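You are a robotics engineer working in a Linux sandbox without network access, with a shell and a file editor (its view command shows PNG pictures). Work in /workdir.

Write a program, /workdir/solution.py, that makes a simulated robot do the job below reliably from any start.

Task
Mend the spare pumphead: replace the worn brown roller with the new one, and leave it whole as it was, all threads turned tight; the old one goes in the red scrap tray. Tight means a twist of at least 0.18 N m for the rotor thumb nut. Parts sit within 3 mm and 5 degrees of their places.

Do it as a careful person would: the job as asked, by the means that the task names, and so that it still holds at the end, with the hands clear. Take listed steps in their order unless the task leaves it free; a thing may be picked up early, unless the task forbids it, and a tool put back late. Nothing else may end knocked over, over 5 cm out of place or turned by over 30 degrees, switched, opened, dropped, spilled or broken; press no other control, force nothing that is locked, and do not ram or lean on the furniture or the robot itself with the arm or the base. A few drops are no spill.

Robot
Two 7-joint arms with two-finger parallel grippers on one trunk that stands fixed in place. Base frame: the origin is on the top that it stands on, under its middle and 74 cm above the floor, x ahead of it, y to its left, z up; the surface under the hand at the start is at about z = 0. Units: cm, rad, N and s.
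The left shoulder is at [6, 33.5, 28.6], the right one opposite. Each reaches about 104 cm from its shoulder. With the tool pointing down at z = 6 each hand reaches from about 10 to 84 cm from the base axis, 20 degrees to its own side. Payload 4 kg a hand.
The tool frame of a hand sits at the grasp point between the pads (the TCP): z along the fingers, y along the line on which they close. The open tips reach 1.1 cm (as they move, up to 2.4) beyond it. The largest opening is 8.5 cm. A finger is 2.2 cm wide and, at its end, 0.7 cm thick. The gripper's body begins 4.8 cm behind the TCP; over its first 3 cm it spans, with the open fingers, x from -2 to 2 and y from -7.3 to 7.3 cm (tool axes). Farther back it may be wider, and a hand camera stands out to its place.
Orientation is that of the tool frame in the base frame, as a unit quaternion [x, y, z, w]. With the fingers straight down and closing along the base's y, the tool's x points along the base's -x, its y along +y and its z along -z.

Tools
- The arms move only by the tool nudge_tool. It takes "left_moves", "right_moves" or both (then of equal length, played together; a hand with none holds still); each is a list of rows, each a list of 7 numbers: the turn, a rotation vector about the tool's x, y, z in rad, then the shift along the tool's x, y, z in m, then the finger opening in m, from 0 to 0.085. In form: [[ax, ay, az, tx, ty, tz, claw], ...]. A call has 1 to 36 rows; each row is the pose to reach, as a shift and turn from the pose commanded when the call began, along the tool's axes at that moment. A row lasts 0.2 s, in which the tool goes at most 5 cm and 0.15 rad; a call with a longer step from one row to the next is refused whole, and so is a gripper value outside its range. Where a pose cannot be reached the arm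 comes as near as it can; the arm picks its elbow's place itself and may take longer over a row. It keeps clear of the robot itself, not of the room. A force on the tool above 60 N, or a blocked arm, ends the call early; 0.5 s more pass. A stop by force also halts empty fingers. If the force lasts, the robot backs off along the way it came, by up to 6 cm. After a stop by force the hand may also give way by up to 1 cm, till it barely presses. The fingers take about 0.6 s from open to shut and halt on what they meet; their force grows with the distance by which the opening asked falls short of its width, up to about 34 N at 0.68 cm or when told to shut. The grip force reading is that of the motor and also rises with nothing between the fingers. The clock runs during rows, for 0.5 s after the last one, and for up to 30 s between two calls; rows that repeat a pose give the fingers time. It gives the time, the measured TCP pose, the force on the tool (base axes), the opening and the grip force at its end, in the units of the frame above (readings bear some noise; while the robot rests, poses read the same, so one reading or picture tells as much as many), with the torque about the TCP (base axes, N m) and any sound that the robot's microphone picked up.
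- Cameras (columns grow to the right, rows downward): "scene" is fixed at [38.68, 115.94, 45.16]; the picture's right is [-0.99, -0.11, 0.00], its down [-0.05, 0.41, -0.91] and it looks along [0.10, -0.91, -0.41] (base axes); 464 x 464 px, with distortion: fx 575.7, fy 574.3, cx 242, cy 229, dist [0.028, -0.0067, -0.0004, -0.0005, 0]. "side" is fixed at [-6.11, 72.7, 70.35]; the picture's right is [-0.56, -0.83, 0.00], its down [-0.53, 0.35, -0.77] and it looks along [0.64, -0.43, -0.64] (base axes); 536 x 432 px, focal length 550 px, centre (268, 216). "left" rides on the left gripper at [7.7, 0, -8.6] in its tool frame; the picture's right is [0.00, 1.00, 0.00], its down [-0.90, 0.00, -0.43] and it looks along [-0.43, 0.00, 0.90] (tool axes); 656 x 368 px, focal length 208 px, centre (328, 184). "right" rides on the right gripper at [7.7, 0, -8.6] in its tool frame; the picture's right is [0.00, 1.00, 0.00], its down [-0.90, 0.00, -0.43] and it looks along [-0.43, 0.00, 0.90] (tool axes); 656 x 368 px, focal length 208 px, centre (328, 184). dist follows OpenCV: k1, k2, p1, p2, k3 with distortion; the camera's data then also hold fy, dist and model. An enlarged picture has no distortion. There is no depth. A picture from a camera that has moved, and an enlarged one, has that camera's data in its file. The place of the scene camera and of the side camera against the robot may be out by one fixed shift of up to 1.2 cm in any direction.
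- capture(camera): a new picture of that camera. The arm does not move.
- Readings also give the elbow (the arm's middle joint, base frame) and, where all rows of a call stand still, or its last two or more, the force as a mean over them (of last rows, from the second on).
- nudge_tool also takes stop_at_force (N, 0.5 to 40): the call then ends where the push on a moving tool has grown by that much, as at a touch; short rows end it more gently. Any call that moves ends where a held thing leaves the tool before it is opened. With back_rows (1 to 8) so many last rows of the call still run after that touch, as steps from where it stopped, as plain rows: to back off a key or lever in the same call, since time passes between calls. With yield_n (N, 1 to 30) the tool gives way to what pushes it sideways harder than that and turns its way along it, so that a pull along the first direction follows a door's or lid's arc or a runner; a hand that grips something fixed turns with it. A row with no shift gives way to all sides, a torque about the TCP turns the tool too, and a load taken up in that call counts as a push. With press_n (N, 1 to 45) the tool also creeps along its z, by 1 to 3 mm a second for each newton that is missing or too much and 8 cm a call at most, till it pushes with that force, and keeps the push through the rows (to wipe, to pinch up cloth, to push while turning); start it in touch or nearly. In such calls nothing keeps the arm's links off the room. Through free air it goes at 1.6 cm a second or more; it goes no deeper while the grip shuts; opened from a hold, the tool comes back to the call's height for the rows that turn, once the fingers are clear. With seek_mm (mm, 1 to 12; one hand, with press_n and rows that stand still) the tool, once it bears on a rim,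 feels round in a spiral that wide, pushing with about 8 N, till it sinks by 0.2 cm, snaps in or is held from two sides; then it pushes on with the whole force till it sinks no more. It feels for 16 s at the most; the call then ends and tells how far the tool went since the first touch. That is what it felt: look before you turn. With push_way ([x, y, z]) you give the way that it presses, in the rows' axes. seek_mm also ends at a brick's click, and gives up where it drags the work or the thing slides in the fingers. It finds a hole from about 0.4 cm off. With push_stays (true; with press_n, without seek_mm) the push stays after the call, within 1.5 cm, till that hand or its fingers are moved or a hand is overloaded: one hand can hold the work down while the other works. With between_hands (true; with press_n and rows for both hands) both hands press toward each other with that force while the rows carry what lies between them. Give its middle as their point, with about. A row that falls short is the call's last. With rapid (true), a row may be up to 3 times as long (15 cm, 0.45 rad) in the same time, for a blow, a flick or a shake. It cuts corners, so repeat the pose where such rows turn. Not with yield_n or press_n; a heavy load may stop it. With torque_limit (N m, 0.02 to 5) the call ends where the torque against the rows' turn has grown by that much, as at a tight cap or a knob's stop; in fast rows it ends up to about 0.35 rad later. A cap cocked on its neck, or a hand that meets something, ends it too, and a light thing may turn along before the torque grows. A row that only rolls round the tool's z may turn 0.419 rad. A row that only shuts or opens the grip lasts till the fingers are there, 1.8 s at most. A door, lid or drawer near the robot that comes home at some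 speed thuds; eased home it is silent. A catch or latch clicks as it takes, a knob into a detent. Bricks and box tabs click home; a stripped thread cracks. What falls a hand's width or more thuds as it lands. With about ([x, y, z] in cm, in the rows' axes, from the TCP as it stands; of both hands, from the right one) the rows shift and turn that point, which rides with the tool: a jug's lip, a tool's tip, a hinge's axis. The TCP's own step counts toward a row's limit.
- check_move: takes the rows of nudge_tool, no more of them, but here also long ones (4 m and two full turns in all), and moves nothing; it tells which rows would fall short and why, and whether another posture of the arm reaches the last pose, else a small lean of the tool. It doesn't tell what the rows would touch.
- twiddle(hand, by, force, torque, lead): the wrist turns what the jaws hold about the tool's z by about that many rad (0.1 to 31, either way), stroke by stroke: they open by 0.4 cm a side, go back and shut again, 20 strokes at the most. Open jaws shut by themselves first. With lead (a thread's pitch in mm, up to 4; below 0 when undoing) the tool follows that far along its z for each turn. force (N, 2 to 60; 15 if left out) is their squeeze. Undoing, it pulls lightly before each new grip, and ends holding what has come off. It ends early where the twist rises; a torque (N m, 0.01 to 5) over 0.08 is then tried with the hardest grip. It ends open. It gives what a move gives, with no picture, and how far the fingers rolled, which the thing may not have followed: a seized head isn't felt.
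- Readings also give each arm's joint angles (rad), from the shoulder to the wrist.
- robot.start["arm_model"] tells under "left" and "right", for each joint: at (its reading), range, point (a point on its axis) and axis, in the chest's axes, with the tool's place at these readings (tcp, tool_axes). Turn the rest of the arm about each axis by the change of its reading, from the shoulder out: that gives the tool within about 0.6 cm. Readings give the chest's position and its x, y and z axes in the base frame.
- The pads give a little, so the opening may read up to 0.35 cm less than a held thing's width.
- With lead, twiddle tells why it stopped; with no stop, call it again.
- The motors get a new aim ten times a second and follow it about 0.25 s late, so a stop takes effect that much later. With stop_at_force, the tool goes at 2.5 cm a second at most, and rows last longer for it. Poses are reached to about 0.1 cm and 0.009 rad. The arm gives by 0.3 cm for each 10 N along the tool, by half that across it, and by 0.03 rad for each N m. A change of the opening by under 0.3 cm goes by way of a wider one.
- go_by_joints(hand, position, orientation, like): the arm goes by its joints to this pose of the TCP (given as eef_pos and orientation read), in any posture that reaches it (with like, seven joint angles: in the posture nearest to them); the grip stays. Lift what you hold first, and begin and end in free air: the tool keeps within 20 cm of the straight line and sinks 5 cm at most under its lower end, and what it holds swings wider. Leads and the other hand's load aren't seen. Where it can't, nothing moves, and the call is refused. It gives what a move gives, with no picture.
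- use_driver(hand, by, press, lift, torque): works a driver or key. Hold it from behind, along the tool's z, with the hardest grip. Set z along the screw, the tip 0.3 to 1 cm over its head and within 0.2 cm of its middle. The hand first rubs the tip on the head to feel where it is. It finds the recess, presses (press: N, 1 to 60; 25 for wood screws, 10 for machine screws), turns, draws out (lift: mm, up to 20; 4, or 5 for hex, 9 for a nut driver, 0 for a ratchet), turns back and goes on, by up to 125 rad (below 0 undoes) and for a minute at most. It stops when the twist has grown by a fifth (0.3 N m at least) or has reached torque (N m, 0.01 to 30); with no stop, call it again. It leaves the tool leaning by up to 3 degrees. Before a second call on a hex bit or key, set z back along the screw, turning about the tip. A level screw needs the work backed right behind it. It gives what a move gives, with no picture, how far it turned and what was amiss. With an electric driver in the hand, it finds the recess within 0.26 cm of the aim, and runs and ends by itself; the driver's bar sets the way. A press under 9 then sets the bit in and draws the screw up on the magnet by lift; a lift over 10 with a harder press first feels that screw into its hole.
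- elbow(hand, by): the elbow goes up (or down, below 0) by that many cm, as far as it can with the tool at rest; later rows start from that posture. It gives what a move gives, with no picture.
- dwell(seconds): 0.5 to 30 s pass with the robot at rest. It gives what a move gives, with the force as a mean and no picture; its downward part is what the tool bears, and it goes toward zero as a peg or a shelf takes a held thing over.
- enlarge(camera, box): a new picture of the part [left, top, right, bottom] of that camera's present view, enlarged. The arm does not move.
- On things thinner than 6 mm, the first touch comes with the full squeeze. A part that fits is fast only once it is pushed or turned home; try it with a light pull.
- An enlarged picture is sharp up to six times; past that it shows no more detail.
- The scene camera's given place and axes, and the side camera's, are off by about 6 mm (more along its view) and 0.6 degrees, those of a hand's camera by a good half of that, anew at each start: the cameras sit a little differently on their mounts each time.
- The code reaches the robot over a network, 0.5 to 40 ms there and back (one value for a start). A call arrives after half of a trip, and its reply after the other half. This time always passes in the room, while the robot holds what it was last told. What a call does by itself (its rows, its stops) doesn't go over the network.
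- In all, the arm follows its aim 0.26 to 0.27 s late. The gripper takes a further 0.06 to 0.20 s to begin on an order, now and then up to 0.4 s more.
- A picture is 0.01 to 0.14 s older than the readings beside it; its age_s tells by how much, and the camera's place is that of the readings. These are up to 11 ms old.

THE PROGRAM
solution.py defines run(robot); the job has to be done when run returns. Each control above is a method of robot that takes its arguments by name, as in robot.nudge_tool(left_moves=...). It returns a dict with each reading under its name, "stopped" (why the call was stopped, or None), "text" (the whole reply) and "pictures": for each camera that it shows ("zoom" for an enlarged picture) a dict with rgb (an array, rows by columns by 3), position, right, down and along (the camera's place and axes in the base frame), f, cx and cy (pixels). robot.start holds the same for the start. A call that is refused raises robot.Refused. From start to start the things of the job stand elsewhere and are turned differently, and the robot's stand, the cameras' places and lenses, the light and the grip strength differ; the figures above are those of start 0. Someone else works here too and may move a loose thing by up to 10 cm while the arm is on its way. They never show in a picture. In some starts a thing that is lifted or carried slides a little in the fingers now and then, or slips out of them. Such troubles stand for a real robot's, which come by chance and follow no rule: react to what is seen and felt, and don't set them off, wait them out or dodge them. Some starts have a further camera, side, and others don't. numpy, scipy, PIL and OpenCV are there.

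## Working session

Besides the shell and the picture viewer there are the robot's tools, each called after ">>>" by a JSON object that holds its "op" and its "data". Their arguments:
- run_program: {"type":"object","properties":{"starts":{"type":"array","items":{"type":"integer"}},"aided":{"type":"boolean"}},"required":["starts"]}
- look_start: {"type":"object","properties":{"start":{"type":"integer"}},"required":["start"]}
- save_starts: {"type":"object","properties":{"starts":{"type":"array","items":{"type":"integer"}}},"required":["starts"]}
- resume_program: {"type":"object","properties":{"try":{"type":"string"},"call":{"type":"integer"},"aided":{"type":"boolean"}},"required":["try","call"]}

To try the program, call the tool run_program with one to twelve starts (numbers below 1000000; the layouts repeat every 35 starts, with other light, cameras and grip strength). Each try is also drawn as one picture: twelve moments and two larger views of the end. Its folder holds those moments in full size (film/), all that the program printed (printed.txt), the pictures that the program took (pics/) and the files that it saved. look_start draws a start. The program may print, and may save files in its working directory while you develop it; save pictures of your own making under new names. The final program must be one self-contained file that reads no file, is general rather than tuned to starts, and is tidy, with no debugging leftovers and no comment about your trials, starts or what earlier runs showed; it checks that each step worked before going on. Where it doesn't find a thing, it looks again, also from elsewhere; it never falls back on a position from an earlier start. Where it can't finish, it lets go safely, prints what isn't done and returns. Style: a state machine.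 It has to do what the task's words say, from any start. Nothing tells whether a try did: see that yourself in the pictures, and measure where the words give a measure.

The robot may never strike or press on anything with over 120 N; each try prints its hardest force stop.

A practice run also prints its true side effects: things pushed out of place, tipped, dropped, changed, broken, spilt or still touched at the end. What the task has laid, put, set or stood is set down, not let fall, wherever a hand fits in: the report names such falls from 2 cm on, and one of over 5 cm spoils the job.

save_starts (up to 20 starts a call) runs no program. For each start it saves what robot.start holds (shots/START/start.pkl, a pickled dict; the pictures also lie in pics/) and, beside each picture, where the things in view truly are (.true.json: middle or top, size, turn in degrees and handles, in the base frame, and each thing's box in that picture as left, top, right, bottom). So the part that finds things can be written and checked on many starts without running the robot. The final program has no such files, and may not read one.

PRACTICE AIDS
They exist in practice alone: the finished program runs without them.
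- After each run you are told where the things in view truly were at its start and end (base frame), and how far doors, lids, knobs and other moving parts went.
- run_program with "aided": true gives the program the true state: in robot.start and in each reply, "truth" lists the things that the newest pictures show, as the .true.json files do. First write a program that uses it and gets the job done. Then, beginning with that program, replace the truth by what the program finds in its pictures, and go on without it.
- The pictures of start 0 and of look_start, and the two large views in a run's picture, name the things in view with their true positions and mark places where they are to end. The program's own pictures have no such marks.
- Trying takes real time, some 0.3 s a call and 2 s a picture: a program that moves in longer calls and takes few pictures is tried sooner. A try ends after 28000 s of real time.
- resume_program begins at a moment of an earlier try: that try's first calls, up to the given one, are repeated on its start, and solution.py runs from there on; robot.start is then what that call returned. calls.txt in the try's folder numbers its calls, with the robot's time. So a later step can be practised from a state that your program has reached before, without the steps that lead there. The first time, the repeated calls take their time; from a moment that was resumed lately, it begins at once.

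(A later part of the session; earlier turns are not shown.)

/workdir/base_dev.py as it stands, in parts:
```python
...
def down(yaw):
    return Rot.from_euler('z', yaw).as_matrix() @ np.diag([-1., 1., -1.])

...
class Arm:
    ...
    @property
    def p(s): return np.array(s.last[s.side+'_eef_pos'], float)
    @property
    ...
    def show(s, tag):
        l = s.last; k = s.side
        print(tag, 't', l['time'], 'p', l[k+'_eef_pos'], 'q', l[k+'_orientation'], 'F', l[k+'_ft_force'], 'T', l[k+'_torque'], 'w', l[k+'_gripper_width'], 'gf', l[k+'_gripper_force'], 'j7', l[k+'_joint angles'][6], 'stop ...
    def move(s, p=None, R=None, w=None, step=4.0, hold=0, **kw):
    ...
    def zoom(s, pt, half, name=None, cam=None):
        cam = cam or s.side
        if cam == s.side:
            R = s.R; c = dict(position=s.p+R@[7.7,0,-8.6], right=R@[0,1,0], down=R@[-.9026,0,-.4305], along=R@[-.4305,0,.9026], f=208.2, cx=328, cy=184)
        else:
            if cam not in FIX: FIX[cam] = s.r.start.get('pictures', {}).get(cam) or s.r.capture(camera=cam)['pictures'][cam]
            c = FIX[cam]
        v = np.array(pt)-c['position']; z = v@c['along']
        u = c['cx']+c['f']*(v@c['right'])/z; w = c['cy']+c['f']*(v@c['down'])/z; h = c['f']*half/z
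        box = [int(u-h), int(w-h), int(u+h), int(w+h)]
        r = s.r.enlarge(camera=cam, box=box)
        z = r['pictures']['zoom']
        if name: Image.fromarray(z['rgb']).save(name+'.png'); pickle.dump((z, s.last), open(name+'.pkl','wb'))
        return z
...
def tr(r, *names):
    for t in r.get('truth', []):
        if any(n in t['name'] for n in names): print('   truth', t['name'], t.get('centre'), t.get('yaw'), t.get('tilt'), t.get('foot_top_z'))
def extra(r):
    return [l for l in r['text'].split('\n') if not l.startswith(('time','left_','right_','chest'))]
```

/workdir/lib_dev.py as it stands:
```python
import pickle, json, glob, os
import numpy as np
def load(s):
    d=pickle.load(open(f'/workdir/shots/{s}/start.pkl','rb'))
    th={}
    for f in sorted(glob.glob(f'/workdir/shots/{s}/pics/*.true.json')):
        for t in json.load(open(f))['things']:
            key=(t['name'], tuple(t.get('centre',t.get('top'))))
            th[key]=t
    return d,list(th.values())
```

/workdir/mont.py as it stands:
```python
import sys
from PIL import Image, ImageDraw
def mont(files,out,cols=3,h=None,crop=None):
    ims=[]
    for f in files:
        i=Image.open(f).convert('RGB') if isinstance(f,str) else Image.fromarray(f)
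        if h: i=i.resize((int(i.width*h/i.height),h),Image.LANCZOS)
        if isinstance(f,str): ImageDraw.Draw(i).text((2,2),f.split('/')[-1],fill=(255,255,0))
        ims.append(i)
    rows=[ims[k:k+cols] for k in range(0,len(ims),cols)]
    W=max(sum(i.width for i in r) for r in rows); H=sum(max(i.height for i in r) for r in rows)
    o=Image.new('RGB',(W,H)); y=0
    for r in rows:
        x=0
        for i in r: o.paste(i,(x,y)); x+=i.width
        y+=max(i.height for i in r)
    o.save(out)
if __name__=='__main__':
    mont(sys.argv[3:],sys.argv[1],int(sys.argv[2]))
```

View /workdir/view/a.png

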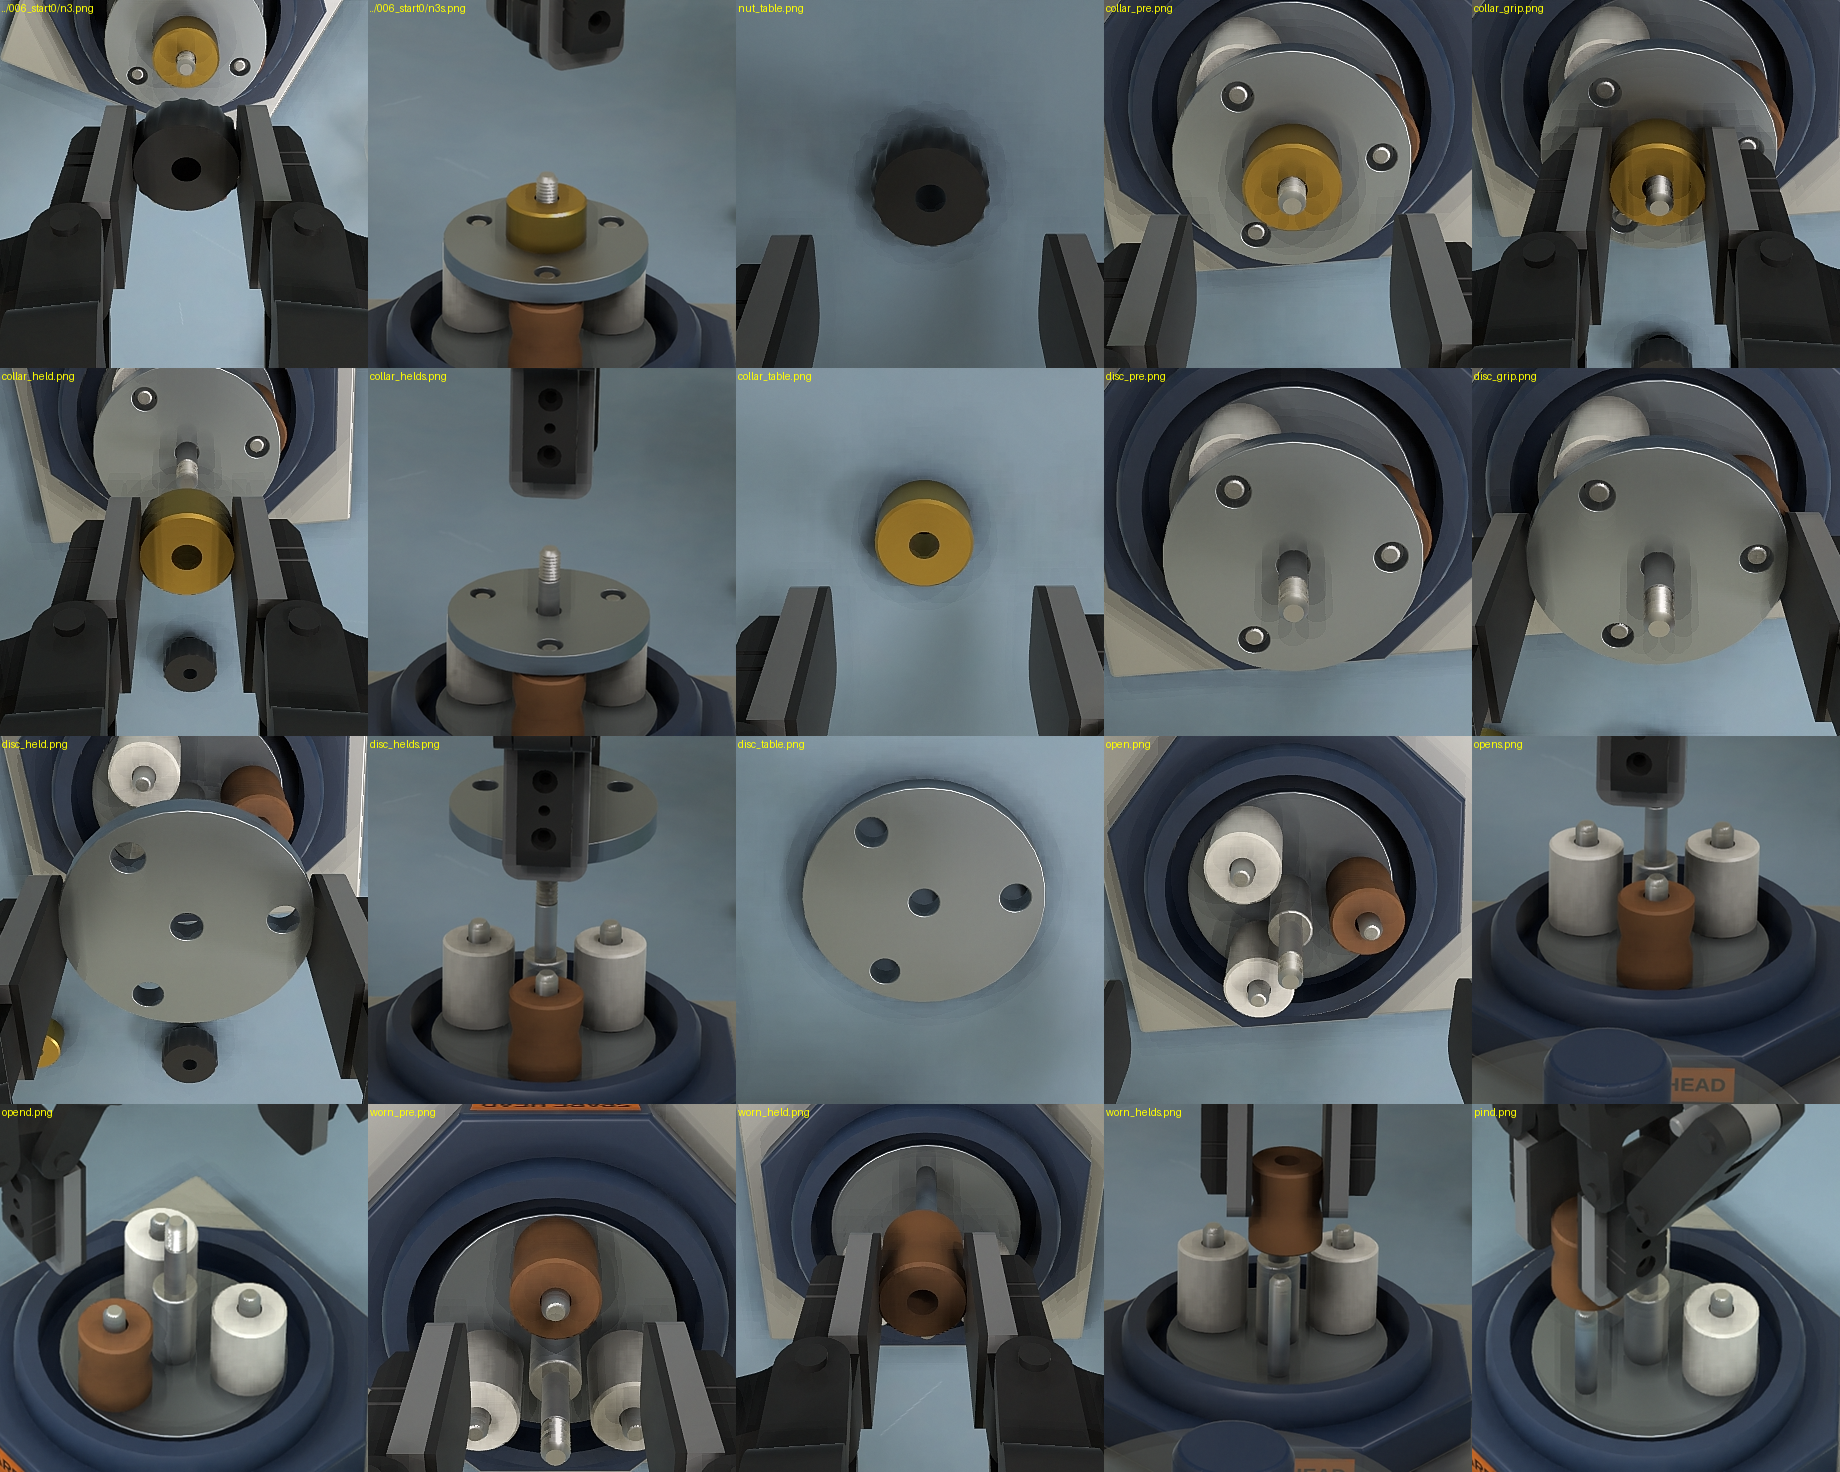

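```bash
cd /workdir; tail -2 runs/007_start0/calls.txt; cat base_dev.py > solution.py; cat >> solution.py <<'EOF'

def run(robot):
    a = Arm(robot, 'left'); a.open = 0
    P = np.array([43.0, 36.7, 0]); R0 = down(0)
    def go(p, R=R0, **kw):
        a.move(p, R, **kw); a.move(p, a.R); 
    def put(Q, z, w, name):
        a.move([*a.p[:2], 15], a.R); a.move([Q[0], Q[1], 15], R0); go([Q[0], Q[1], z+0.8])
        a.move([Q[0], Q[1], z-1], a.R, step=0.1, stop_at_force=3); a.show('touch '+name)
        a.move(w=w, hold=1); a.move(a.p+[0,0,4], step=1)
        a.zoom([Q[0], Q[1], 1], 5, name+'_table')
        a.move([Q[0], Q[1], 15], R0)
    def take(p, w, name, R=R0):
        a.move([p[0], p[1], 15], R, w=w); go([p[0], p[1], p[2]+3.5], R)
        a.zoom([p[0], p[1], p[2]-2], 4, name+'_pre')
        go(p, R, step=0.7)
        a.move(w=0); a.show('grip '+name)
        a.move(a.p+[0,0,4], a.R, step=1); a.show('lift '+name)
        a.zoom(a.p+[0,0,-2], 4, name+'_held')
        a.move([p[0], p[1], 15], R)
    def insert(p, depth, w, name, R=R0):
        p = np.array(p, float)
        a.move([p[0], p[1], 15], R); go(p+[0,0,depth+0.5], R); a.show('above '+name)
        a.move(p-[0,0,0.4], a.R, step=0.15, stop_at_force=3); a.show('touch '+name)
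        if a.p[2] > p[2]+0.25:
            t=time.time()
            a.move(press_n=8, seek_mm=5, hold=3); a.show('seek '+name); print(extra(a.last), time.time()-t)
        if a.p[2] > p[2]+0.25:
            a.move([*a.p[:2], p[2]-0.4], a.R, step=0.15, stop_at_force=4); a.show('touch2 '+name)
        a.zoom(a.p+[0,0,-2], 4, name+'_in')
        a.move(w=w, hold=1); a.move(a.p+[0,0,4], step=1)
        r = robot.capture(camera='left'); tr(r, name, 'pumphead')
        a.move([p[0], p[1], 15], a.R)
    put([61.9,60.6], 4.0, 3.2, 'worn')
    take([36.0,21.8,3.5], 3.6, 'new')
    insert([42.82+0.2, 38.8, 7.0], 3.0, 3.0, 'new', down(np.radians(-85)))
    take([29.0, 42.7, 2.1], 7.0, 'disc')
    insert([43.0, 36.7+0.2, 8.1], 2.5, 7.0, 'disc', down(np.radians(2)))
    take([56.9, 29.7, 2.65], 3.6, 'collar')
    insert([43.0-0.2, 36.7, 9.25], 1.9, 3.4, 'collar')
    take([57.2, 36.8, 2.7], 4.0, 'nut')
    a.move(P+[0,0,15], R0); go(P+[0,0,11.8]); a.show('above nut')
    a.move(P+[0,0,10.3], a.R, step=0.15, stop_at_force=3); a.show('touch nut')
    r = robot.capture(camera='left'); tr(r, '')
EOF
```

```text
148 368.4 s enlarge
149 368.7 s capture
```

>>> {"op": "resume_program", "data": {"try": "007_start0", "call": 149, "aided": true}}

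```text
start 0: the program ran to its end; ended at 479 s after 86 calls; force stops 0; side effects: mh nut is still touched; picture: runs/008_start0/film.png
truly, at the start (base frame, cm): spare pumphead middle [43.0, 36.7, 4.2], turned -175.0 degrees; new roller middle [36.0, 21.8, 1.2], turned 67.0 degrees; white roller middle [41.3, 35.5, 4.7], turned -175.0 degrees; white roller middle [44.9, 35.8, 4.7], turned -175.0 degrees; rotor disc middle [43.0, 36.7, 6.3], turned -175.0 degrees; brass collar middle [43.0, 36.7, 7.2], turned -175.0 degrees; rotor thumb nut middle [43.0, 36.7, 8.6], turned -175.0 degrees; clear rotor cover middle [43.0, 36.7, 7.6], turned -175.0 degrees; worn brown roller middle [42.9, 38.8, 4.7], turned -175.0 degrees; red scrap tray top [61.9, 60.6, 0.4], turned -157.0 degrees; green spares tray middle [24.4, 30.9, 0.6], turned -137.0 degrees; red scrap tray middle [61.9, 60.6, 1.4], turned -157.0 degrees
truly, at the end (base frame, cm): spare pumphead middle [43.0, 36.7, 4.2], turned -175.0 degrees; new roller middle [42.8, 38.8, 4.7], turned -18.0 degrees; white roller middle [41.3, 35.5, 4.7], turned -175.0 degrees; white roller middle [44.9, 35.8, 4.7], turned -175.0 degrees; rotor disc middle [43.0, 36.7, 6.3], turned -175.0 degrees; brass collar middle [43.0, 36.7, 7.2], turned -175.0 degrees; rotor thumb nut middle [43.0, 36.7, 9.2], turned 2.0 degrees; clear rotor cover middle [43.0, 52.8, 4.6], turned -175.0 degrees; worn brown roller middle [62.1, 60.6, 1.6], turned -90.0 degrees; red scrap tray top [61.9, 60.6, 0.4], turned -157.0 degrees; green spares tray middle [24.4, 30.9, 0.6], turned -137.0 degrees; red scrap tray middle [61.9, 60.6, 1.4], turned -157.0 degrees
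e commanded pose now lies on the row's line, as far along as the tool got
seek collar t 458.5 p [42.97, 36.69, 10.12] q [0.001, 1.0, 0.002, 0.001] F [0.7, 0.2, 0.2] T [0.01, -0.04, -0.04] w 2.2 gf 33.5 j7 -2.419 stop stopped in row 4 (left hand): it sank and bears again, or is held from two sides; the commanded pose is now the measured one
["left joints allow a turn about the tool's z of: [6.283, -0.873]", 'the left tool went since the first touch: [0.14, 0.15, -0.9]', 'stopped in row 4 (left hand): it sank and bears again, or is held from two sides; the commanded pose is now the measured one'] 13.450412034988403
touch2 collar t 459.7 p [42.98, 36.68, 10.12] q [0.001, 1.0, 0.002, 0.001] F [0.0, 0.0, 1.1] T [0.06, 0.02, 0.01] w 2.2 gf 33.4 j7 -2.421 stop stopped in row 3 (left hand): the force on the tool changed by as much as was asked; the commanded pose now lies on the row's line, as far along as the tool got
   truth spare pumphead [43.0, 36.7, 4.2] -175.0 0 [0.0, 8.5]
   truth brass collar [43.1, 36.7, 7.2] -175.0 0 [6.6, 7.8]
grip nut t 471.2 p [57.22, 36.74, 2.6] q [0.001, 1.0, 0.0, 0.0] F [1.0, -1.0, 0.4] T [0.03, 0.0, 0.03] w 2.59 gf 33.7 j7 -2.471 stop None
lift nut t 472.6 p [57.45, 36.57, 6.52] q [0.001, 1.0, 0.0, 0.0] F [0.2, 0.6, 1.0] T [0.0, 0.0, -0.07] w 2.59 gf 34.1 j7 -2.515 stop None
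above nut t 476.9 p [43.0, 36.61, 11.81] q [-0.002, 1.0, 0.003, -0.001] F [-0.4, -0.5, 0.7] T [-0.02, -0.01, 0.03] w 2.59 gf 33.8 j7 -2.463 stop None
touch nut t 479.1 p [43.06, 36.72, 10.94] q [-0.002, 1.0, 0.003, -0.001] F [-0.2, -1.4, 0.0] T [0.03, -0.03, -0.01] w 2.59 gf 33.9 j7 -2.443 stop stopped in row 8 (left hand): the force on the tool changed by as much as was asked; the commanded pose now lies on the row's line, as far along as the tool got
   truth spare pumphead [43.0, 36.7, 4.2] -175.0 0 [0.0, 8.5]
   truth new roller [42.8, 38.8, 4.7] -18.0 0 [3.5, 5.9]
   truth white roller [41.3, 35.5, 4.7] -175.0 0 [3.5, 5.9]
   truth white roller [44.9, 35.8, 4.7] -175.0 0 [3.5, 5.9]
   truth rotor disc [43.0, 36.7, 6.3] -175.0 0 [6.0, 6.6]
   truth brass collar [43.0, 36.7, 7.2] -175.0 0 [6.6, 7.8]
   truth rotor thumb nut [43.0, 36.7, 9.2] 2.0 0 [8.4, 10.1]
   truth clear rotor cover [43.0, 52.8, 4.6] -175.0 0 [0.0, 9.1]
   truth worn brown roller [62.1, 60.6, 1.6] -90.0 0 [0.4, 2.8]
   truth red scrap tray None -157.0 None None
   truth green spares tray [24.4, 30.9, 0.6] -137.0 0 [0.0, 1.2]
   truth red scrap tray [61.9, 60.6, 1.4] -157.0 0 [0.0, 2.8]
```

```bash
cd /workdir; cat runs/008_start0/printed.txt | sed -e 's/the commanded pose.*//' -e 's/"left joints allow[^"]*",//' | cut -c1-250 | head -32; tail -2 runs/008_start0/calls.txt
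cat base_dev.py > solution.py; cat >> solution.py <<'EOF'

def run(robot):
    a = Arm(robot, 'left'); a.open = 0
    P = np.array([43.0, 36.7, 0]); R0 = down(0)
    for k in range(4):
        t = time.time()
        a.last = robot.twiddle(hand='left', by=31, lead=1.0, torque=0.25); a.show('tw'); print(extra(a.last), time.time()-t)
        r = robot.capture(camera='left'); tr(r, 'nut', 'pumphead')
        if a.last['stopped']: break
    a.zoom(P+[0,0,9], 5, 'n2s', 'scene')
EOF
```

```text
touch worn t 378.9 p [62.02, 60.6, 4.0] q [0.0, 1.0, 0.001, 0.0] F [0.2, 0.4, 1.0] T [-0.01, 0.01, -0.02] w 1.98 gf 33.6 j7 -2.272 stop stopped in row 11 (left hand): the force on the tool changed by as much as was asked; 
grip new t 391.1 p [36.12, 21.84, 3.58] q [0.001, 1.0, -0.001, -0.003] F [0.4, 0.2, 0.5] T [0.03, -0.02, 0.0] w 1.97 gf 33.8 j7 -2.513 stop None
lift new t 392.8 p [36.24, 21.79, 7.51] q [0.001, 1.0, -0.001, -0.003] F [1.1, 0.6, -0.8] T [0.02, 0.01, -0.03] w 1.97 gf 34.1 j7 -2.653 stop None
above new t 398.6 p [43.03, 38.79, 10.54] q [0.677, 0.736, -0.001, -0.001] F [0.4, -0.7, 0.3] T [-0.01, -0.03, -0.03] w 1.97 gf 34.5 j7 -1.058 stop None
touch new t 400.7 p [42.97, 38.73, 9.95] q [0.678, 0.736, -0.002, -0.002] F [-0.8, -0.9, 0.8] T [-0.01, 0.08, 0.0] w 1.97 gf 33.6 j7 -1.047 stop stopped in row 7 (left hand): the force on the tool changed by as much as was asked; 
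seek new t 404.6 p [42.82, 38.67, 7.09] q [0.677, 0.736, 0.004, -0.002] F [-1.7, 0.8, 0.8] T [-0.01, 0.0, -0.03] w 1.97 gf 33.5 j7 -1.002 stop stopped in row 4 (left hand): it sank and bears again, or is held from two sides; 
[ 'the left tool went since the first touch: [-0.12, -0.06, -2.81]', 'stopped in row 4 (left hand): it sank and bears again, or is held from two sides; 
   truth spare pumphead [43.0, 36.7, 4.2] -175.0 0 [0.0, 8.5]
   truth new roller [42.8, 38.8, 4.7] -18.0 0 [3.5, 5.9]
grip disc t 417.4 p [29.08, 42.78, 2.01] q [0.0, 1.0, -0.002, 0.001] F [-0.5, 0.2, 0.1] T [0.04, -0.06, -0.03] w 5.63 gf 33.6 j7 -1.454 stop None
lift disc t 419.7 p [29.0, 42.82, 5.95] q [0.0, 1.0, -0.002, 0.001] F [0.6, -0.2, 0.0] T [0.01, 0.03, 0.0] w 5.63 gf 33.9 j7 -1.77 stop None
above disc t 425.1 p [42.99, 36.92, 11.09] q [-0.016, 1.0, 0.002, 0.002] F [0.3, 0.2, -0.3] T [0.0, -0.03, 0.0] w 5.63 gf 33.0 j7 -2.384 stop None
touch disc t 427.0 p [42.94, 36.98, 10.48] q [-0.016, 1.0, 0.002, 0.001] F [-0.1, 0.3, 0.6] T [-0.03, -0.04, 0.01] w 5.63 gf 33.5 j7 -2.37 stop stopped in row 6 (left hand): the force on the tool changed by as much as was asked; 
seek disc t 431.5 p [43.06, 36.77, 9.57] q [-0.016, 1.0, 0.002, 0.002] F [0.8, -1.5, 1.3] T [0.02, 0.02, 0.01] w 5.63 gf 34.2 j7 -2.354 stop stopped in row 4 (left hand): it sank and bears again, or is held from two sides; 
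[ 'the left tool went since the first touch: [0.09, -0.2, -0.89]', 'stopped in row 4 (left hand): it sank and bears again, or is held from two sides; 
touch2 disc t 432.5 p [43.06, 36.77, 9.57] q [-0.016, 1.0, 0.002, 0.002] F [1.1, -1.4, 1.2] T [-0.01, 0.0, -0.03] w 5.63 gf 33.7 j7 -2.354 stop stopped in row 3 (left hand): the force on the tool changed by as much as was asked; 
   truth spare pumphead [43.0, 36.7, 4.2] -175.0 0 [0.0, 8.5]
   truth rotor disc [43.0, 36.8, 7.9] -175.0 2 [7.4, 8.3]
grip collar t 444.6 p [56.92, 29.74, 2.6] q [-0.003, 1.0, -0.003, 0.001] F [-0.2, -0.5, 0.7] T [0.03, 0.02, 0.02] w 2.2 gf 34.2 j7 -2.604 stop None
lift collar t 446.1 p [57.07, 29.67, 6.52] q [-0.003, 1.0, -0.003, 0.001] F [-0.3, -0.4, 0.1] T [0.01, -0.01, -0.04] w 2.2 gf 34.0 j7 -2.646 stop None
above collar t 451.2 p [42.79, 36.66, 11.76] q [0.001, 1.0, 0.0, 0.0] F [-1.2, -0.1, -0.2] T [-0.01, 0.01, -0.02] w 2.2 gf 34.0 j7 -2.452 stop None
touch collar t 453.4 p [42.82, 36.52, 11.04] q [0.001, 1.0, 0.0, 0.0] F [0.6, 0.0, 0.9] T [-0.02, 0.02, -0.01] w 2.2 gf 33.5 j7 -2.44 stop stopped in row 8 (left hand): the force on the tool changed by as much as was asked; 
seek collar t 458.5 p [42.97, 36.69, 10.12] q [0.001, 1.0, 0.002, 0.001] F [0.7, 0.2, 0.2] T [0.01, -0.04, -0.04] w 2.2 gf 33.5 j7 -2.419 stop stopped in row 4 (left hand): it sank and bears again, or is held from two sides; 
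[ 'the left tool went since the first touch: [0.14, 0.15, -0.9]', 'stopped in row 4 (left hand): it sank and bears again, or is held from two sides; 
touch2 collar t 459.7 p [42.98, 36.68, 10.12] q [0.001, 1.0, 0.002, 0.001] F [0.0, 0.0, 1.1] T [0.06, 0.02, 0.01] w 2.2 gf 33.4 j7 -2.421 stop stopped in row 3 (left hand): the force on the tool changed by as much as was asked; 
   truth spare pumphead [43.0, 36.7, 4.2] -175.0 0 [0.0, 8.5]
   truth brass collar [43.1, 36.7, 7.2] -175.0 0 [6.6, 7.8]
grip nut t 471.2 p [57.22, 36.74, 2.6] q [0.001, 1.0, 0.0, 0.0] F [1.0, -1.0, 0.4] T [0.03, 0.0, 0.03] w 2.59 gf 33.7 j7 -2.471 stop None
lift nut t 472.6 p [57.45, 36.57, 6.52] q [0.001, 1.0, 0.0, 0.0] F [0.2, 0.6, 1.0] T [0.0, 0.0, -0.07] w 2.59 gf 34.1 j7 -2.515 stop None
above nut t 476.9 p [43.0, 36.61, 11.81] q [-0.002, 1.0, 0.003, -0.001] F [-0.4, -0.5, 0.7] T [-0.02, -0.01, 0.03] w 2.59 gf 33.8 j7 -2.463 stop None
touch nut t 479.1 p [43.06, 36.72, 10.94] q [-0.002, 1.0, 0.003, -0.001] F [-0.2, -1.4, 0.0] T [0.03, -0.03, -0.01] w 2.59 gf 33.9 j7 -2.443 stop stopped in row 8 (left hand): the force on the tool changed by as much as was asked; 
   truth spare pumphead [43.0, 36.7, 4.2] -175.0 0 [0.0, 8.5]
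234 479.1 s nudge_tool
235 479.1 s capture
```

>>> {"op": "resume_program", "data": {"try": "008_start0", "call": 235, "aided": true}}

```text
start 0: the program ran to its end; ended at 515 s after 4 calls; force stops 0; side effects: none; picture: runs/009_start0/film.png
truly, at the start (base frame, cm): spare pumphead middle [43.0, 36.7, 4.2], turned -175.0 degrees; new roller middle [36.0, 21.8, 1.2], turned 67.0 degrees; white roller middle [41.3, 35.5, 4.7], turned -175.0 degrees; white roller middle [44.9, 35.8, 4.7], turned -175.0 degrees; rotor disc middle [43.0, 36.7, 6.3], turned -175.0 degrees; brass collar middle [43.0, 36.7, 7.2], turned -175.0 degrees; rotor thumb nut middle [43.0, 36.7, 8.6], turned -175.0 degrees; clear rotor cover middle [43.0, 36.7, 7.6], turned -175.0 degrees; worn brown roller middle [42.9, 38.8, 4.7], turned -175.0 degrees; red scrap tray top [61.9, 60.6, 0.4], turned -157.0 degrees; green spares tray middle [24.4, 30.9, 0.6], turned -137.0 degrees; red scrap tray middle [61.9, 60.6, 1.4], turned -157.0 degrees
truly, at the end (base frame, cm): spare pumphead middle [43.0, 36.7, 4.2], turned -175.0 degrees; new roller middle [42.8, 38.8, 4.7], turned -18.0 degrees; white roller middle [41.3, 35.5, 4.7], turned -175.0 degrees; white roller middle [44.9, 35.8, 4.7], turned -175.0 degrees; rotor disc middle [43.0, 36.7, 6.3], turned -175.0 degrees; brass collar middle [56.8, 30.0, 0.6], turned -167.0 degrees; rotor thumb nut middle [-3.1, -74.2, 0.9], turned 172.0 degrees; clear rotor cover middle [43.0, 52.8, 4.6], turned -175.0 degrees; worn brown roller middle [62.1, 60.6, 1.6], turned -90.0 degrees; red scrap tray top [61.9, 60.6, 0.4], turned -157.0 degrees; green spares tray middle [24.4, 30.9, 0.6], turned -137.0 degrees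; red scrap tray middle [61.9, 60.6, 1.4], turned -157.0 degrees
tw t 514.6 p [42.81, 35.9, 11.88] q [0.905, 0.426, -0.006, 0.001] F [-0.1, 0.0, 0.3] T [0.05, 0.0, -0.03] w 0.0 gf 27.4 j7 -0.628 stop the grip shut on nothing
['fingers rolled: 5.411', 'strokes: 2', 'stopped: the grip shut on nothing'] 35.3504102230072
   truth spare pumphead [43.0, 36.7, 4.2] -175.0 0 [0.0, 8.5]
   truth rotor thumb nut [-3.1, -74.2, 0.9] 172.0 180 [0.0, 1.7]
```

View /workdir/runs/009_start0/film.png

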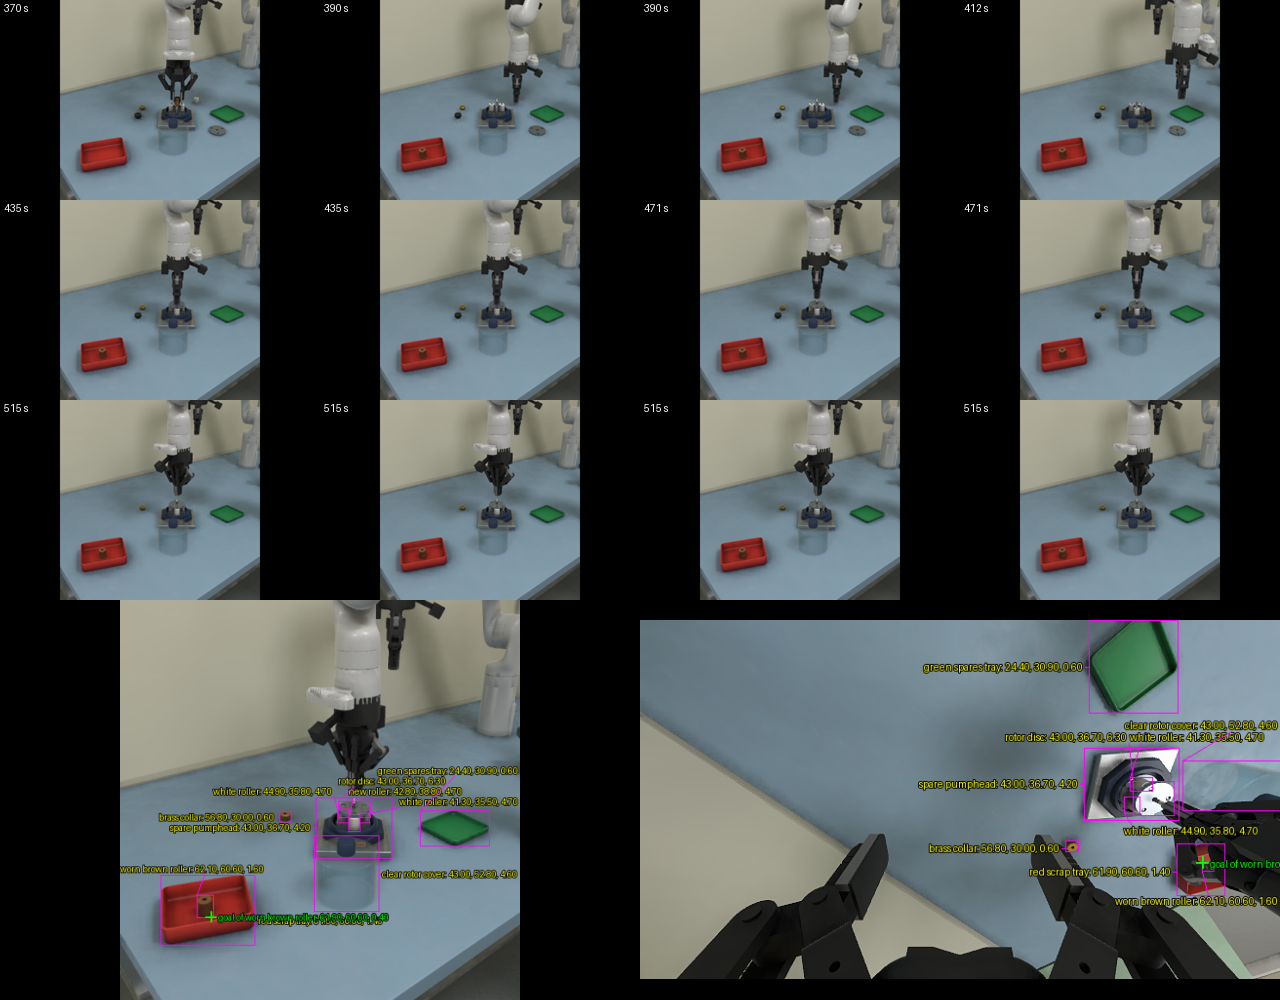

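```bash
cd /workdir; diff <(cut -d' ' -f1-3 runs/008_start0/calls.txt) <(cut -d' ' -f1-3 runs/009_start0/calls.txt) | head -20; tail -8 runs/009_start0/calls.txt; ls runs/009_start0/film
```

```text
159,235c159,239
< 159 385.7 s
< 160 386.7 s
< 161 387.4 s
< 162 387.5 s
< 163 389.2 s
< 164 390.0 s
< 165 391.1 s
< 166 392.8 s
< 167 392.9 s
< 168 394.1 s
< 169 396.9 s
< 170 397.9 s
< 171 398.6 s
< 172 400.7 s
< 173 404.6 s
< 174 404.6 s
< 175 405.9 s
< 176 407.5 s
< 177 407.6 s
232 488.3 s nudge_tool
233 489.1 s nudge_tool
234 490.6 s nudge_tool
235 490.6 s capture
236 514.6 s twiddle
237 514.7 s capture
238 514.7 s capture
239 514.8 s enlarge
00_370s.png
01_390s.png
02_390s.png
03_412s.png
04_435s.png
05_435s.png
06_471s.png
07_471s.png
08_515s.png
09_515s.png
10_515s.png
11_515s.png
```

```bash
cd /workdir; cat base_dev.py > solution.py; cat >> solution.py <<'EOF'

def run(robot):
    a = Arm(robot, 'left'); a.open = 0
    P = np.array([43.0, 36.7, 0]); R0 = down(0)
    def go(p, R=R0, **kw):
        a.move(p, R, **kw); a.move(p, a.R); 
    def put(Q, z, w, name):
        a.move([*a.p[:2], 15], a.R); a.move([Q[0], Q[1], 15], R0); go([Q[0], Q[1], z+0.8])
        a.move([Q[0], Q[1], z-1], a.R, step=0.1, stop_at_force=3); a.show('touch '+name)
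        a.move(w=w, hold=1); a.move(a.p+[0,0,4], step=1)
        a.move([Q[0], Q[1], 15], R0)
    def take(p, w, name, R=R0):
        a.move([p[0], p[1], 15], R, w=w); go([p[0], p[1], p[2]+3.5], R)
        go(p, a.R, step=0.7)
        a.move(w=0); a.show('grip '+name)
        a.move([p[0], p[1], 15], a.R)
    def insert(p, depth, w, name, R=R0):
        p = np.array(p, float)
        a.move([p[0], p[1], 15], R); go(p+[0,0,depth+0.5], R); a.show('above '+name)
        a.move(p-[0,0,0.4], a.R, step=0.15, stop_at_force=3); a.show('touch '+name)
        for k in range(4):
          if a.p[2] > p[2]+0.25:
            t=time.time()
            a.move(press_n=8, seek_mm=3, hold=3); a.show('seek '+name); print(extra(a.last)[1:], time.time()-t)
        a.zoom(a.p+[0,0,-2], 4, name+'_in')
        a.move(w=w, hold=1); a.move(a.p+[0,0,4], step=1)
        r = robot.capture(camera='left'); tr(r, name, 'pumphead')
        a.move([p[0], p[1], 15], a.R)
    put([61.9,60.6], 4.0, 3.2, 'worn')
    take([36.0,21.8,3.5], 3.6, 'new')
    insert([42.82, 38.8, 7.0], 3.0, 3.0, 'new', down(np.radians(-85)))
    take([29.0, 42.7, 2.1], 7.0, 'disc')
    insert([43.0, 36.7+0.2, 8.05], 2.5, 7.0, 'disc', down(np.radians(2)))
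    take([56.9, 29.7, 2.65], 3.6, 'collar')
    insert([43.0-0.2, 36.7, 9.25], 1.9, 3.4, 'collar')
    take([57.2, 36.8, 2.7], 4.0, 'nut')
    a.move(P+[0,0,15], R0); go(P+[0,0,11.8]); a.show('above nut')
    a.move(P+[0,0,10.3], a.R, step=0.15, stop_at_force=3); a.show('touch nut')
    r = robot.capture(camera='left'); tr(r, 'nut')
    t = time.time()
    a.last = robot.nudge_tool(left_moves=[[0,0,0.3*k,0,0,0,0] for k in range(1,16)], press_n=4, torque_limit=0.15); a.show('turn'); print(extra(a.last), time.time()-t)
    r = robot.capture(camera='left'); tr(r, 'nut')
    a.last = robot.nudge_tool(left_moves=[[0,0,0,0,0,-0.0005*k,0] for k in range(1,9)], stop_at_force=4); a.show('pull'); print(extra(a.last))
    r = robot.capture(camera='left'); tr(r, 'nut')
    for k in range(4):
        t = time.time()
        a.last = robot.twiddle(hand='left', by=31, lead=1.0, torque=0.25); a.show('tw'); print(extra(a.last), time.time()-t)
        r = robot.capture(camera='left'); tr(r, 'nut', 'pumphead')
        if a.last['stopped']: break
    a.zoom(P+[0,0,9], 5, 'n2s', 'scene')
EOF
```

```text
(no output)
```

>>> {"op": "resume_program", "data": {"try": "007_start0", "call": 149, "aided": true}}

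```text
start 0: the program ran to its end; ended at 655 s after 84 calls; force stops 0; side effects: none; picture: runs/010_start0/film.png
truly, at the start (base frame, cm): spare pumphead middle [43.0, 36.7, 4.2], turned -175.0 degrees; new roller middle [36.0, 21.8, 1.2], turned 67.0 degrees; white roller middle [41.3, 35.5, 4.7], turned -175.0 degrees; white roller middle [44.9, 35.8, 4.7], turned -175.0 degrees; rotor disc middle [43.0, 36.7, 6.3], turned -175.0 degrees; brass collar middle [43.0, 36.7, 7.2], turned -175.0 degrees; rotor thumb nut middle [43.0, 36.7, 8.6], turned -175.0 degrees; clear rotor cover middle [43.0, 36.7, 7.6], turned -175.0 degrees; worn brown roller middle [42.9, 38.8, 4.7], turned -175.0 degrees; red scrap tray top [61.9, 60.6, 0.4], turned -157.0 degrees; green spares tray middle [24.4, 30.9, 0.6], turned -137.0 degrees; red scrap tray middle [61.9, 60.6, 1.4], turned -157.0 degrees
truly, at the end (base frame, cm): spare pumphead middle [43.0, 36.7, 4.2], turned -175.0 degrees; new roller middle [42.9, 38.8, 4.7], turned -19.0 degrees; white roller middle [41.3, 35.5, 4.7], turned -175.0 degrees; white roller middle [45.0, 35.8, 4.7], turned -175.0 degrees; rotor disc middle [43.0, 36.7, 6.3], turned -175.0 degrees; brass collar middle [43.1, 36.7, 7.2], turned -174.0 degrees; rotor thumb nut middle [43.0, 36.7, 8.6], turned -38.0 degrees; clear rotor cover middle [43.0, 52.8, 4.6], turned -175.0 degrees; worn brown roller middle [62.1, 60.6, 1.6], turned -90.0 degrees; red scrap tray top [61.9, 60.6, 0.4], turned -157.0 degrees; green spares tray middle [24.4, 30.9, 0.6], turned -137.0 degrees; red scrap tray middle [61.9, 60.6, 1.4], turned -157.0 degrees
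j7 -2.47 stop None
above nut t 482.3 p [42.95, 36.75, 11.78] q [0.001, 1.0, 0.0, 0.0] F [-0.6, -0.3, 0.5] T [0.01, 0.01, 0.01] w 2.59 gf 33.8 j7 -2.456 stop None
touch nut t 483.9 p [42.82, 36.68, 11.22] q [0.001, 1.0, 0.0, 0.0] F [-0.2, 0.4, -0.4] T [-0.02, 0.03, -0.02] w 2.59 gf 33.9 j7 -2.443 stop stopped in row 5 (left hand): the force on the tool changed by as much as was asked; the commanded pose now lies on the row's line, as far along as the tool got
   truth rotor thumb nut [42.8, 36.7, 9.3] 1.0 0 [8.5, 10.2]
turn t 491.3 p [43.03, 36.72, 10.92] q [0.777, -0.629, 0.003, -0.002] F [3.1, 1.8, 3.6] T [0.01, -0.16, 0.02] w 2.59 gf 34.1 j7 1.183 stop None
["left joints allow a turn about the tool's z of: [2.793, -5.411]"] 26.712136268615723
   truth rotor thumb nut [43.0, 36.7, 9.1] 105.0 0 [8.3, 10.0]
pull t 493.3 p [43.03, 36.72, 10.92] q [0.776, -0.631, 0.003, -0.003] F [3.4, 0.9, -1.0] T [0.0, 0.02, -0.02] w 2.59 gf 33.8 j7 1.183 stop stopped in row 7 (left hand): the force on the tool changed by as much as was asked; the commanded pose now lies on the row's line, as far along as the tool got
["left joints allow a turn about the tool's z of: [2.793, -5.411]", "stopped in row 7 (left hand): the force on the tool changed by as much as was asked; the commanded pose now lies on the row's line, as far along as the tool got"]
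   truth rotor thumb nut [43.0, 36.7, 9.1] 105.0 0 [8.3, 10.0]
tw t 555.9 p [43.05, 36.76, 10.72] q [0.326, 0.945, -0.007, 0.002] F [-0.7, -0.4, 0.0] T [-0.01, -0.01, -0.02] w 3.82 gf 0.0 j7 3.067 stop None
['fingers rolled: 15.01', 'strokes: 6'] 134.80724358558655
   truth spare pumphead [43.0, 36.7, 4.2] -175.0 0 [0.0, 8.5]
   truth rotor thumb nut [43.0, 36.7, 8.9] -34.0 0 [8.0, 9.7]
tw t 628.0 p [43.06, 36.74, 10.41] q [0.329, 0.944, -0.003, -0.003] F [0.2, 0.5, 0.2] T [0.01, -0.02, 0.03] w 3.82 gf 0.1 j7 3.063 stop None
['fingers rolled: 15.708', 'strokes: 6'] 173.00711679458618
   truth spare pumphead [43.0, 36.7, 4.2] -175.0 0 [0.0, 8.5]
   truth rotor thumb nut [43.0, 36.7, 8.6] 148.0 0 [7.8, 9.5]
tw t 654.5 p [43.05, 36.7, 10.32] q [-0.053, 0.999, 0.001, -0.001] F [-0.1, 0.5, 0.9] T [0.03, -0.01, -0.02] w 3.78 gf 0.1 j7 2.431 stop the twist at the wrist rose to the torque asked for
['fingers rolled: 2.443', 'strokes: 3', 'stopped: the twist at the wrist rose to the torque asked for'] 57.52042531967163
   truth spare pumphead [43.0, 36.7, 4.2] -175.0 0 [0.0, 8.5]
   truth rotor thumb nut [43.0, 36.7, 8.6] -38.0 0 [7.8, 9.5]
```

```bash
cd /workdir; cat runs/010_start0/printed.txt | sed -e 's/the commanded pose.*//' -e 's/"left joints allow[^"]*",//' | cut -c1-250 | head -32
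```

```text
touch worn t 380.2 p [62.02, 60.62, 4.02] q [0.0, 1.0, -0.001, 0.003] F [-0.3, 0.0, 0.1] T [0.03, 0.01, 0.03] w 1.99 gf 34.1 j7 -2.265 stop stopped in row 11 (left hand): the force on the tool changed by as much as was asked; 
grip new t 393.1 p [36.05, 21.85, 3.63] q [0.0, 1.0, -0.002, -0.001] F [0.1, 0.2, -0.5] T [-0.01, 0.01, 0.01] w 1.97 gf 33.8 j7 -2.508 stop None
above new t 399.6 p [42.93, 38.76, 10.57] q [0.676, 0.737, -0.001, -0.001] F [0.5, 0.6, 0.4] T [0.01, 0.01, 0.02] w 1.97 gf 33.6 j7 -1.047 stop None
touch new t 403.4 p [42.88, 38.79, 8.44] q [0.676, 0.737, -0.001, -0.001] F [0.3, -1.0, -0.9] T [-0.01, 0.02, -0.03] w 1.97 gf 33.5 j7 -1.007 stop stopped in row 16 (left hand): the force on the tool changed by as much as was asked; 
seek new t 413.1 p [42.91, 38.69, 7.13] q [0.674, 0.738, 0.003, -0.007] F [-0.9, -0.7, 0.7] T [0.03, 0.01, -0.02] w 1.97 gf 34.0 j7 -1.007 stop stopped in row 4 (left hand): it sank and bears again, or is held from two sides; 
['the left tool went since the first touch: [0.01, -0.07, -0.01]', 'stopped in row 4 (left hand): it sank and bears again, or is held from two sides; 
   truth spare pumphead [43.0, 36.7, 4.2] -175.0 0 [0.0, 8.5]
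   truth new roller [42.9, 38.8, 4.7] -17.0 0 [3.5, 5.9]
grip disc t 426.8 p [29.06, 42.63, 2.13] q [0.002, 1.0, 0.004, 0.002] F [-0.4, 0.0, 0.4] T [0.03, 0.0, -0.02] w 5.6 gf 34.0 j7 -1.429 stop None
above disc t 432.8 p [42.93, 37.02, 11.06] q [-0.018, 1.0, -0.001, 0.0] F [0.7, 0.1, 0.0] T [0.0, 0.0, -0.03] w 5.6 gf 33.8 j7 -2.318 stop None
touch disc t 434.3 p [42.89, 36.96, 10.56] q [-0.018, 1.0, -0.001, 0.0] F [0.5, -0.9, 0.6] T [-0.04, 0.01, 0.02] w 5.6 gf 33.1 j7 -2.307 stop stopped in row 5 (left hand): the force on the tool changed by as much as was asked; 
seek disc t 440.4 p [43.05, 36.69, 8.06] q [-0.018, 1.0, 0.002, 0.004] F [-0.3, 0.5, 0.2] T [0.04, 0.01, 0.02] w 5.6 gf 33.4 j7 -2.258 stop stopped in row 4 (left hand): it sank and bears again, or is held from two sides; 
['the left tool went since the first touch: [0.16, -0.29, -2.49]', 'stopped in row 4 (left hand): it sank and bears again, or is held from two sides; 
   truth spare pumphead [43.0, 36.7, 4.2] -175.0 0 [0.0, 8.5]
   truth rotor disc [43.0, 36.7, 6.3] -175.0 0 [6.0, 6.6]
grip collar t 451.1 p [56.94, 29.75, 2.7] q [0.002, 1.0, 0.001, 0.001] F [-0.1, -0.3, 0.5] T [0.01, -0.01, 0.02] w 2.2 gf 33.7 j7 -2.613 stop None
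above collar t 455.5 p [42.91, 36.55, 11.77] q [-0.003, 1.0, 0.0, -0.003] F [-0.5, -1.0, -0.1] T [-0.05, 0.03, 0.02] w 2.2 gf 33.7 j7 -2.475 stop None
touch collar t 457.1 p [42.79, 36.45, 11.15] q [-0.003, 1.0, 0.0, -0.003] F [0.2, -0.7, 0.6] T [0.05, 0.0, -0.02] w 2.2 gf 33.5 j7 -2.463 stop stopped in row 5 (left hand): the force on the tool changed by as much as was asked; 
seek collar t 462.6 p [43.03, 36.66, 10.24] q [-0.003, 1.0, 0.003, -0.003] F [0.7, 1.3, 1.0] T [0.02, 0.01, 0.02] w 2.2 gf 33.7 j7 -2.443 stop stopped in row 4 (left hand): it sank and bears again, or is held from two sides; 
['the left tool went since the first touch: [0.22, 0.19, -0.9]', 'stopped in row 4 (left hand): it sank and bears again, or is held from two sides; 
seek collar t 465.9 p [43.09, 36.7, 9.27] q [-0.004, 1.0, 0.0, -0.004] F [-1.0, 0.5, 0.9] T [-0.01, -0.02, -0.01] w 2.2 gf 33.8 j7 -2.417 stop stopped in row 4 (left hand): it sank and bears again, or is held from two sides; 
['the left tool went since the first touch: [0.07, 0.04, -0.99]', 'stopped in row 4 (left hand): it sank and bears again, or is held from two sides; 
   truth spare pumphead [43.0, 36.7, 4.2] -175.0 0 [0.0, 8.5]
   truth brass collar [43.1, 36.7, 7.2] -174.0 0 [6.6, 7.8]
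grip nut t 476.2 p [57.23, 36.86, 2.77] q [0.001, 1.0, -0.003, 0.002] F [-0.5, 0.0, 0.1] T [-0.02, 0.01, -0.01] w 2.59 gf 33.9 j7 -2.47 stop None
above nut t 482.3 p [42.95, 36.75, 11.78] q [0.001, 1.0, 0.0, 0.0] F [-0.6, -0.3, 0.5] T [0.01, 0.01, 0.01] w 2.59 gf 33.8 j7 -2.456 stop None
touch nut t 483.9 p [42.82, 36.68, 11.22] q [0.001, 1.0, 0.0, 0.0] F [-0.2, 0.4, -0.4] T [-0.02, 0.03, -0.02] w 2.59 gf 33.9 j7 -2.443 stop stopped in row 5 (left hand): the force on the tool changed by as much as was asked; 
   truth rotor thumb nut [42.8, 36.7, 9.3] 1.0 0 [8.5, 10.2]
turn t 491.3 p [43.03, 36.72, 10.92] q [0.777, -0.629, 0.003, -0.002] F [3.1, 1.8, 3.6] T [0.01, -0.16, 0.02] w 2.59 gf 34.1 j7 1.183 stop None
["left joints allow a turn about the tool's z of: [2.793, -5.411]"] 26.712136268615723
   truth rotor thumb nut [43.0, 36.7, 9.1] 105.0 0 [8.3, 10.0]
pull t 493.3 p [43.03, 36.72, 10.92] q [0.776, -0.631, 0.003, -0.003] F [3.4, 0.9, -1.0] T [0.0, 0.02, -0.02] w 2.59 gf 33.8 j7 1.183 stop stopped in row 7 (left hand): the force on the tool changed by as much as was asked; 
```

```bash
cd /workdir; cat > topdown.py <<'EOF'
from lib_dev import *
import cv2
from mont import mont
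def proj(c,P):
    v=P-c['position']; z=v@c['along']; z=np.where(z>1,z,np.nan)
    x=v@c['right']/z; y=v@c['down']/z
    if 'dist' in c:
        k1,k2,p1,p2,k3=c['dist']; r2=x*x+y*y; s=1+k1*r2+k2*r2**2+k3*r2**3
        x,y=x*s+2*p1*x*y+p2*(r2+2*x*x), y*s+p1*(r2+2*y*y)+2*p2*x*y
        x=np.where(r2<1,x,np.nan)
    return c['cx']+c['f']*x, c['cy']+c.get('fy',c['f'])*y
if __name__=='__main__':
  ims=[]
  xs=np.arange(100,-30,-0.5); ys=np.arange(90,-90,-0.5)
  X,Y=np.meshgrid(xs,ys,indexing='ij'); P=np.dstack([X,Y,0*X])
  for s in range(35):
    d,th=load(s); st=[]
    for k,c in d['pictures'].items():
        u,v=proj(c,P); im=c['rgb'].astype(np.float32)
        if k in('left','right'):
            im=im.copy(); im[215:][im[215:].max(2)<70]=np.nan
        st.append(cv2.remap(im,np.nan_to_num(u,nan=-9).astype(np.float32),np.nan_to_num(v,nan=-9).astype(np.float32),cv2.INTER_NEAREST,borderValue=(np.nan,)*3))
    st=np.array(st); blue=np.nan_to_num((st[...,2]-st[...,0])/(st.sum(-1)+30),nan=-9)
    o=np.nan_to_num(np.take_along_axis(st,blue.argmax(0)[None,...,None],0)[0]).astype(np.uint8).copy()
    px=lambda p:(int((90-p[1])*2),int((100-p[0])*2))
    for p in([6,33],[6,-33],[0,0]): cv2.circle(o,px(p),9,(255,255,255),1)
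    for p in([6,33],[6,-33]): cv2.circle(o,px(p),48,(255,255,255),1)
    for t in th:
        col={'spare pumphead':(0,0,255),'new roller':(255,255,0),'red scrap tray':(255,0,0),'green spares tray':(0,255,0)}.get(t['name'])
        if col and 'centre' in t: cv2.circle(o,px(t['centre']),int(t['size'][0]),col,2)
    for h in('left','right'): cv2.drawMarker(o,px(d[h+'_eef_pos']),(255,0,255),0,10,2)
    cv2.putText(o,str(s),(3,20),0,0.7,(255,255,0),2)
    ims.append(o)
  mont(ims,'view/a.png',5)
EOF
python3 topdown.py
```

```text
(no output)
```

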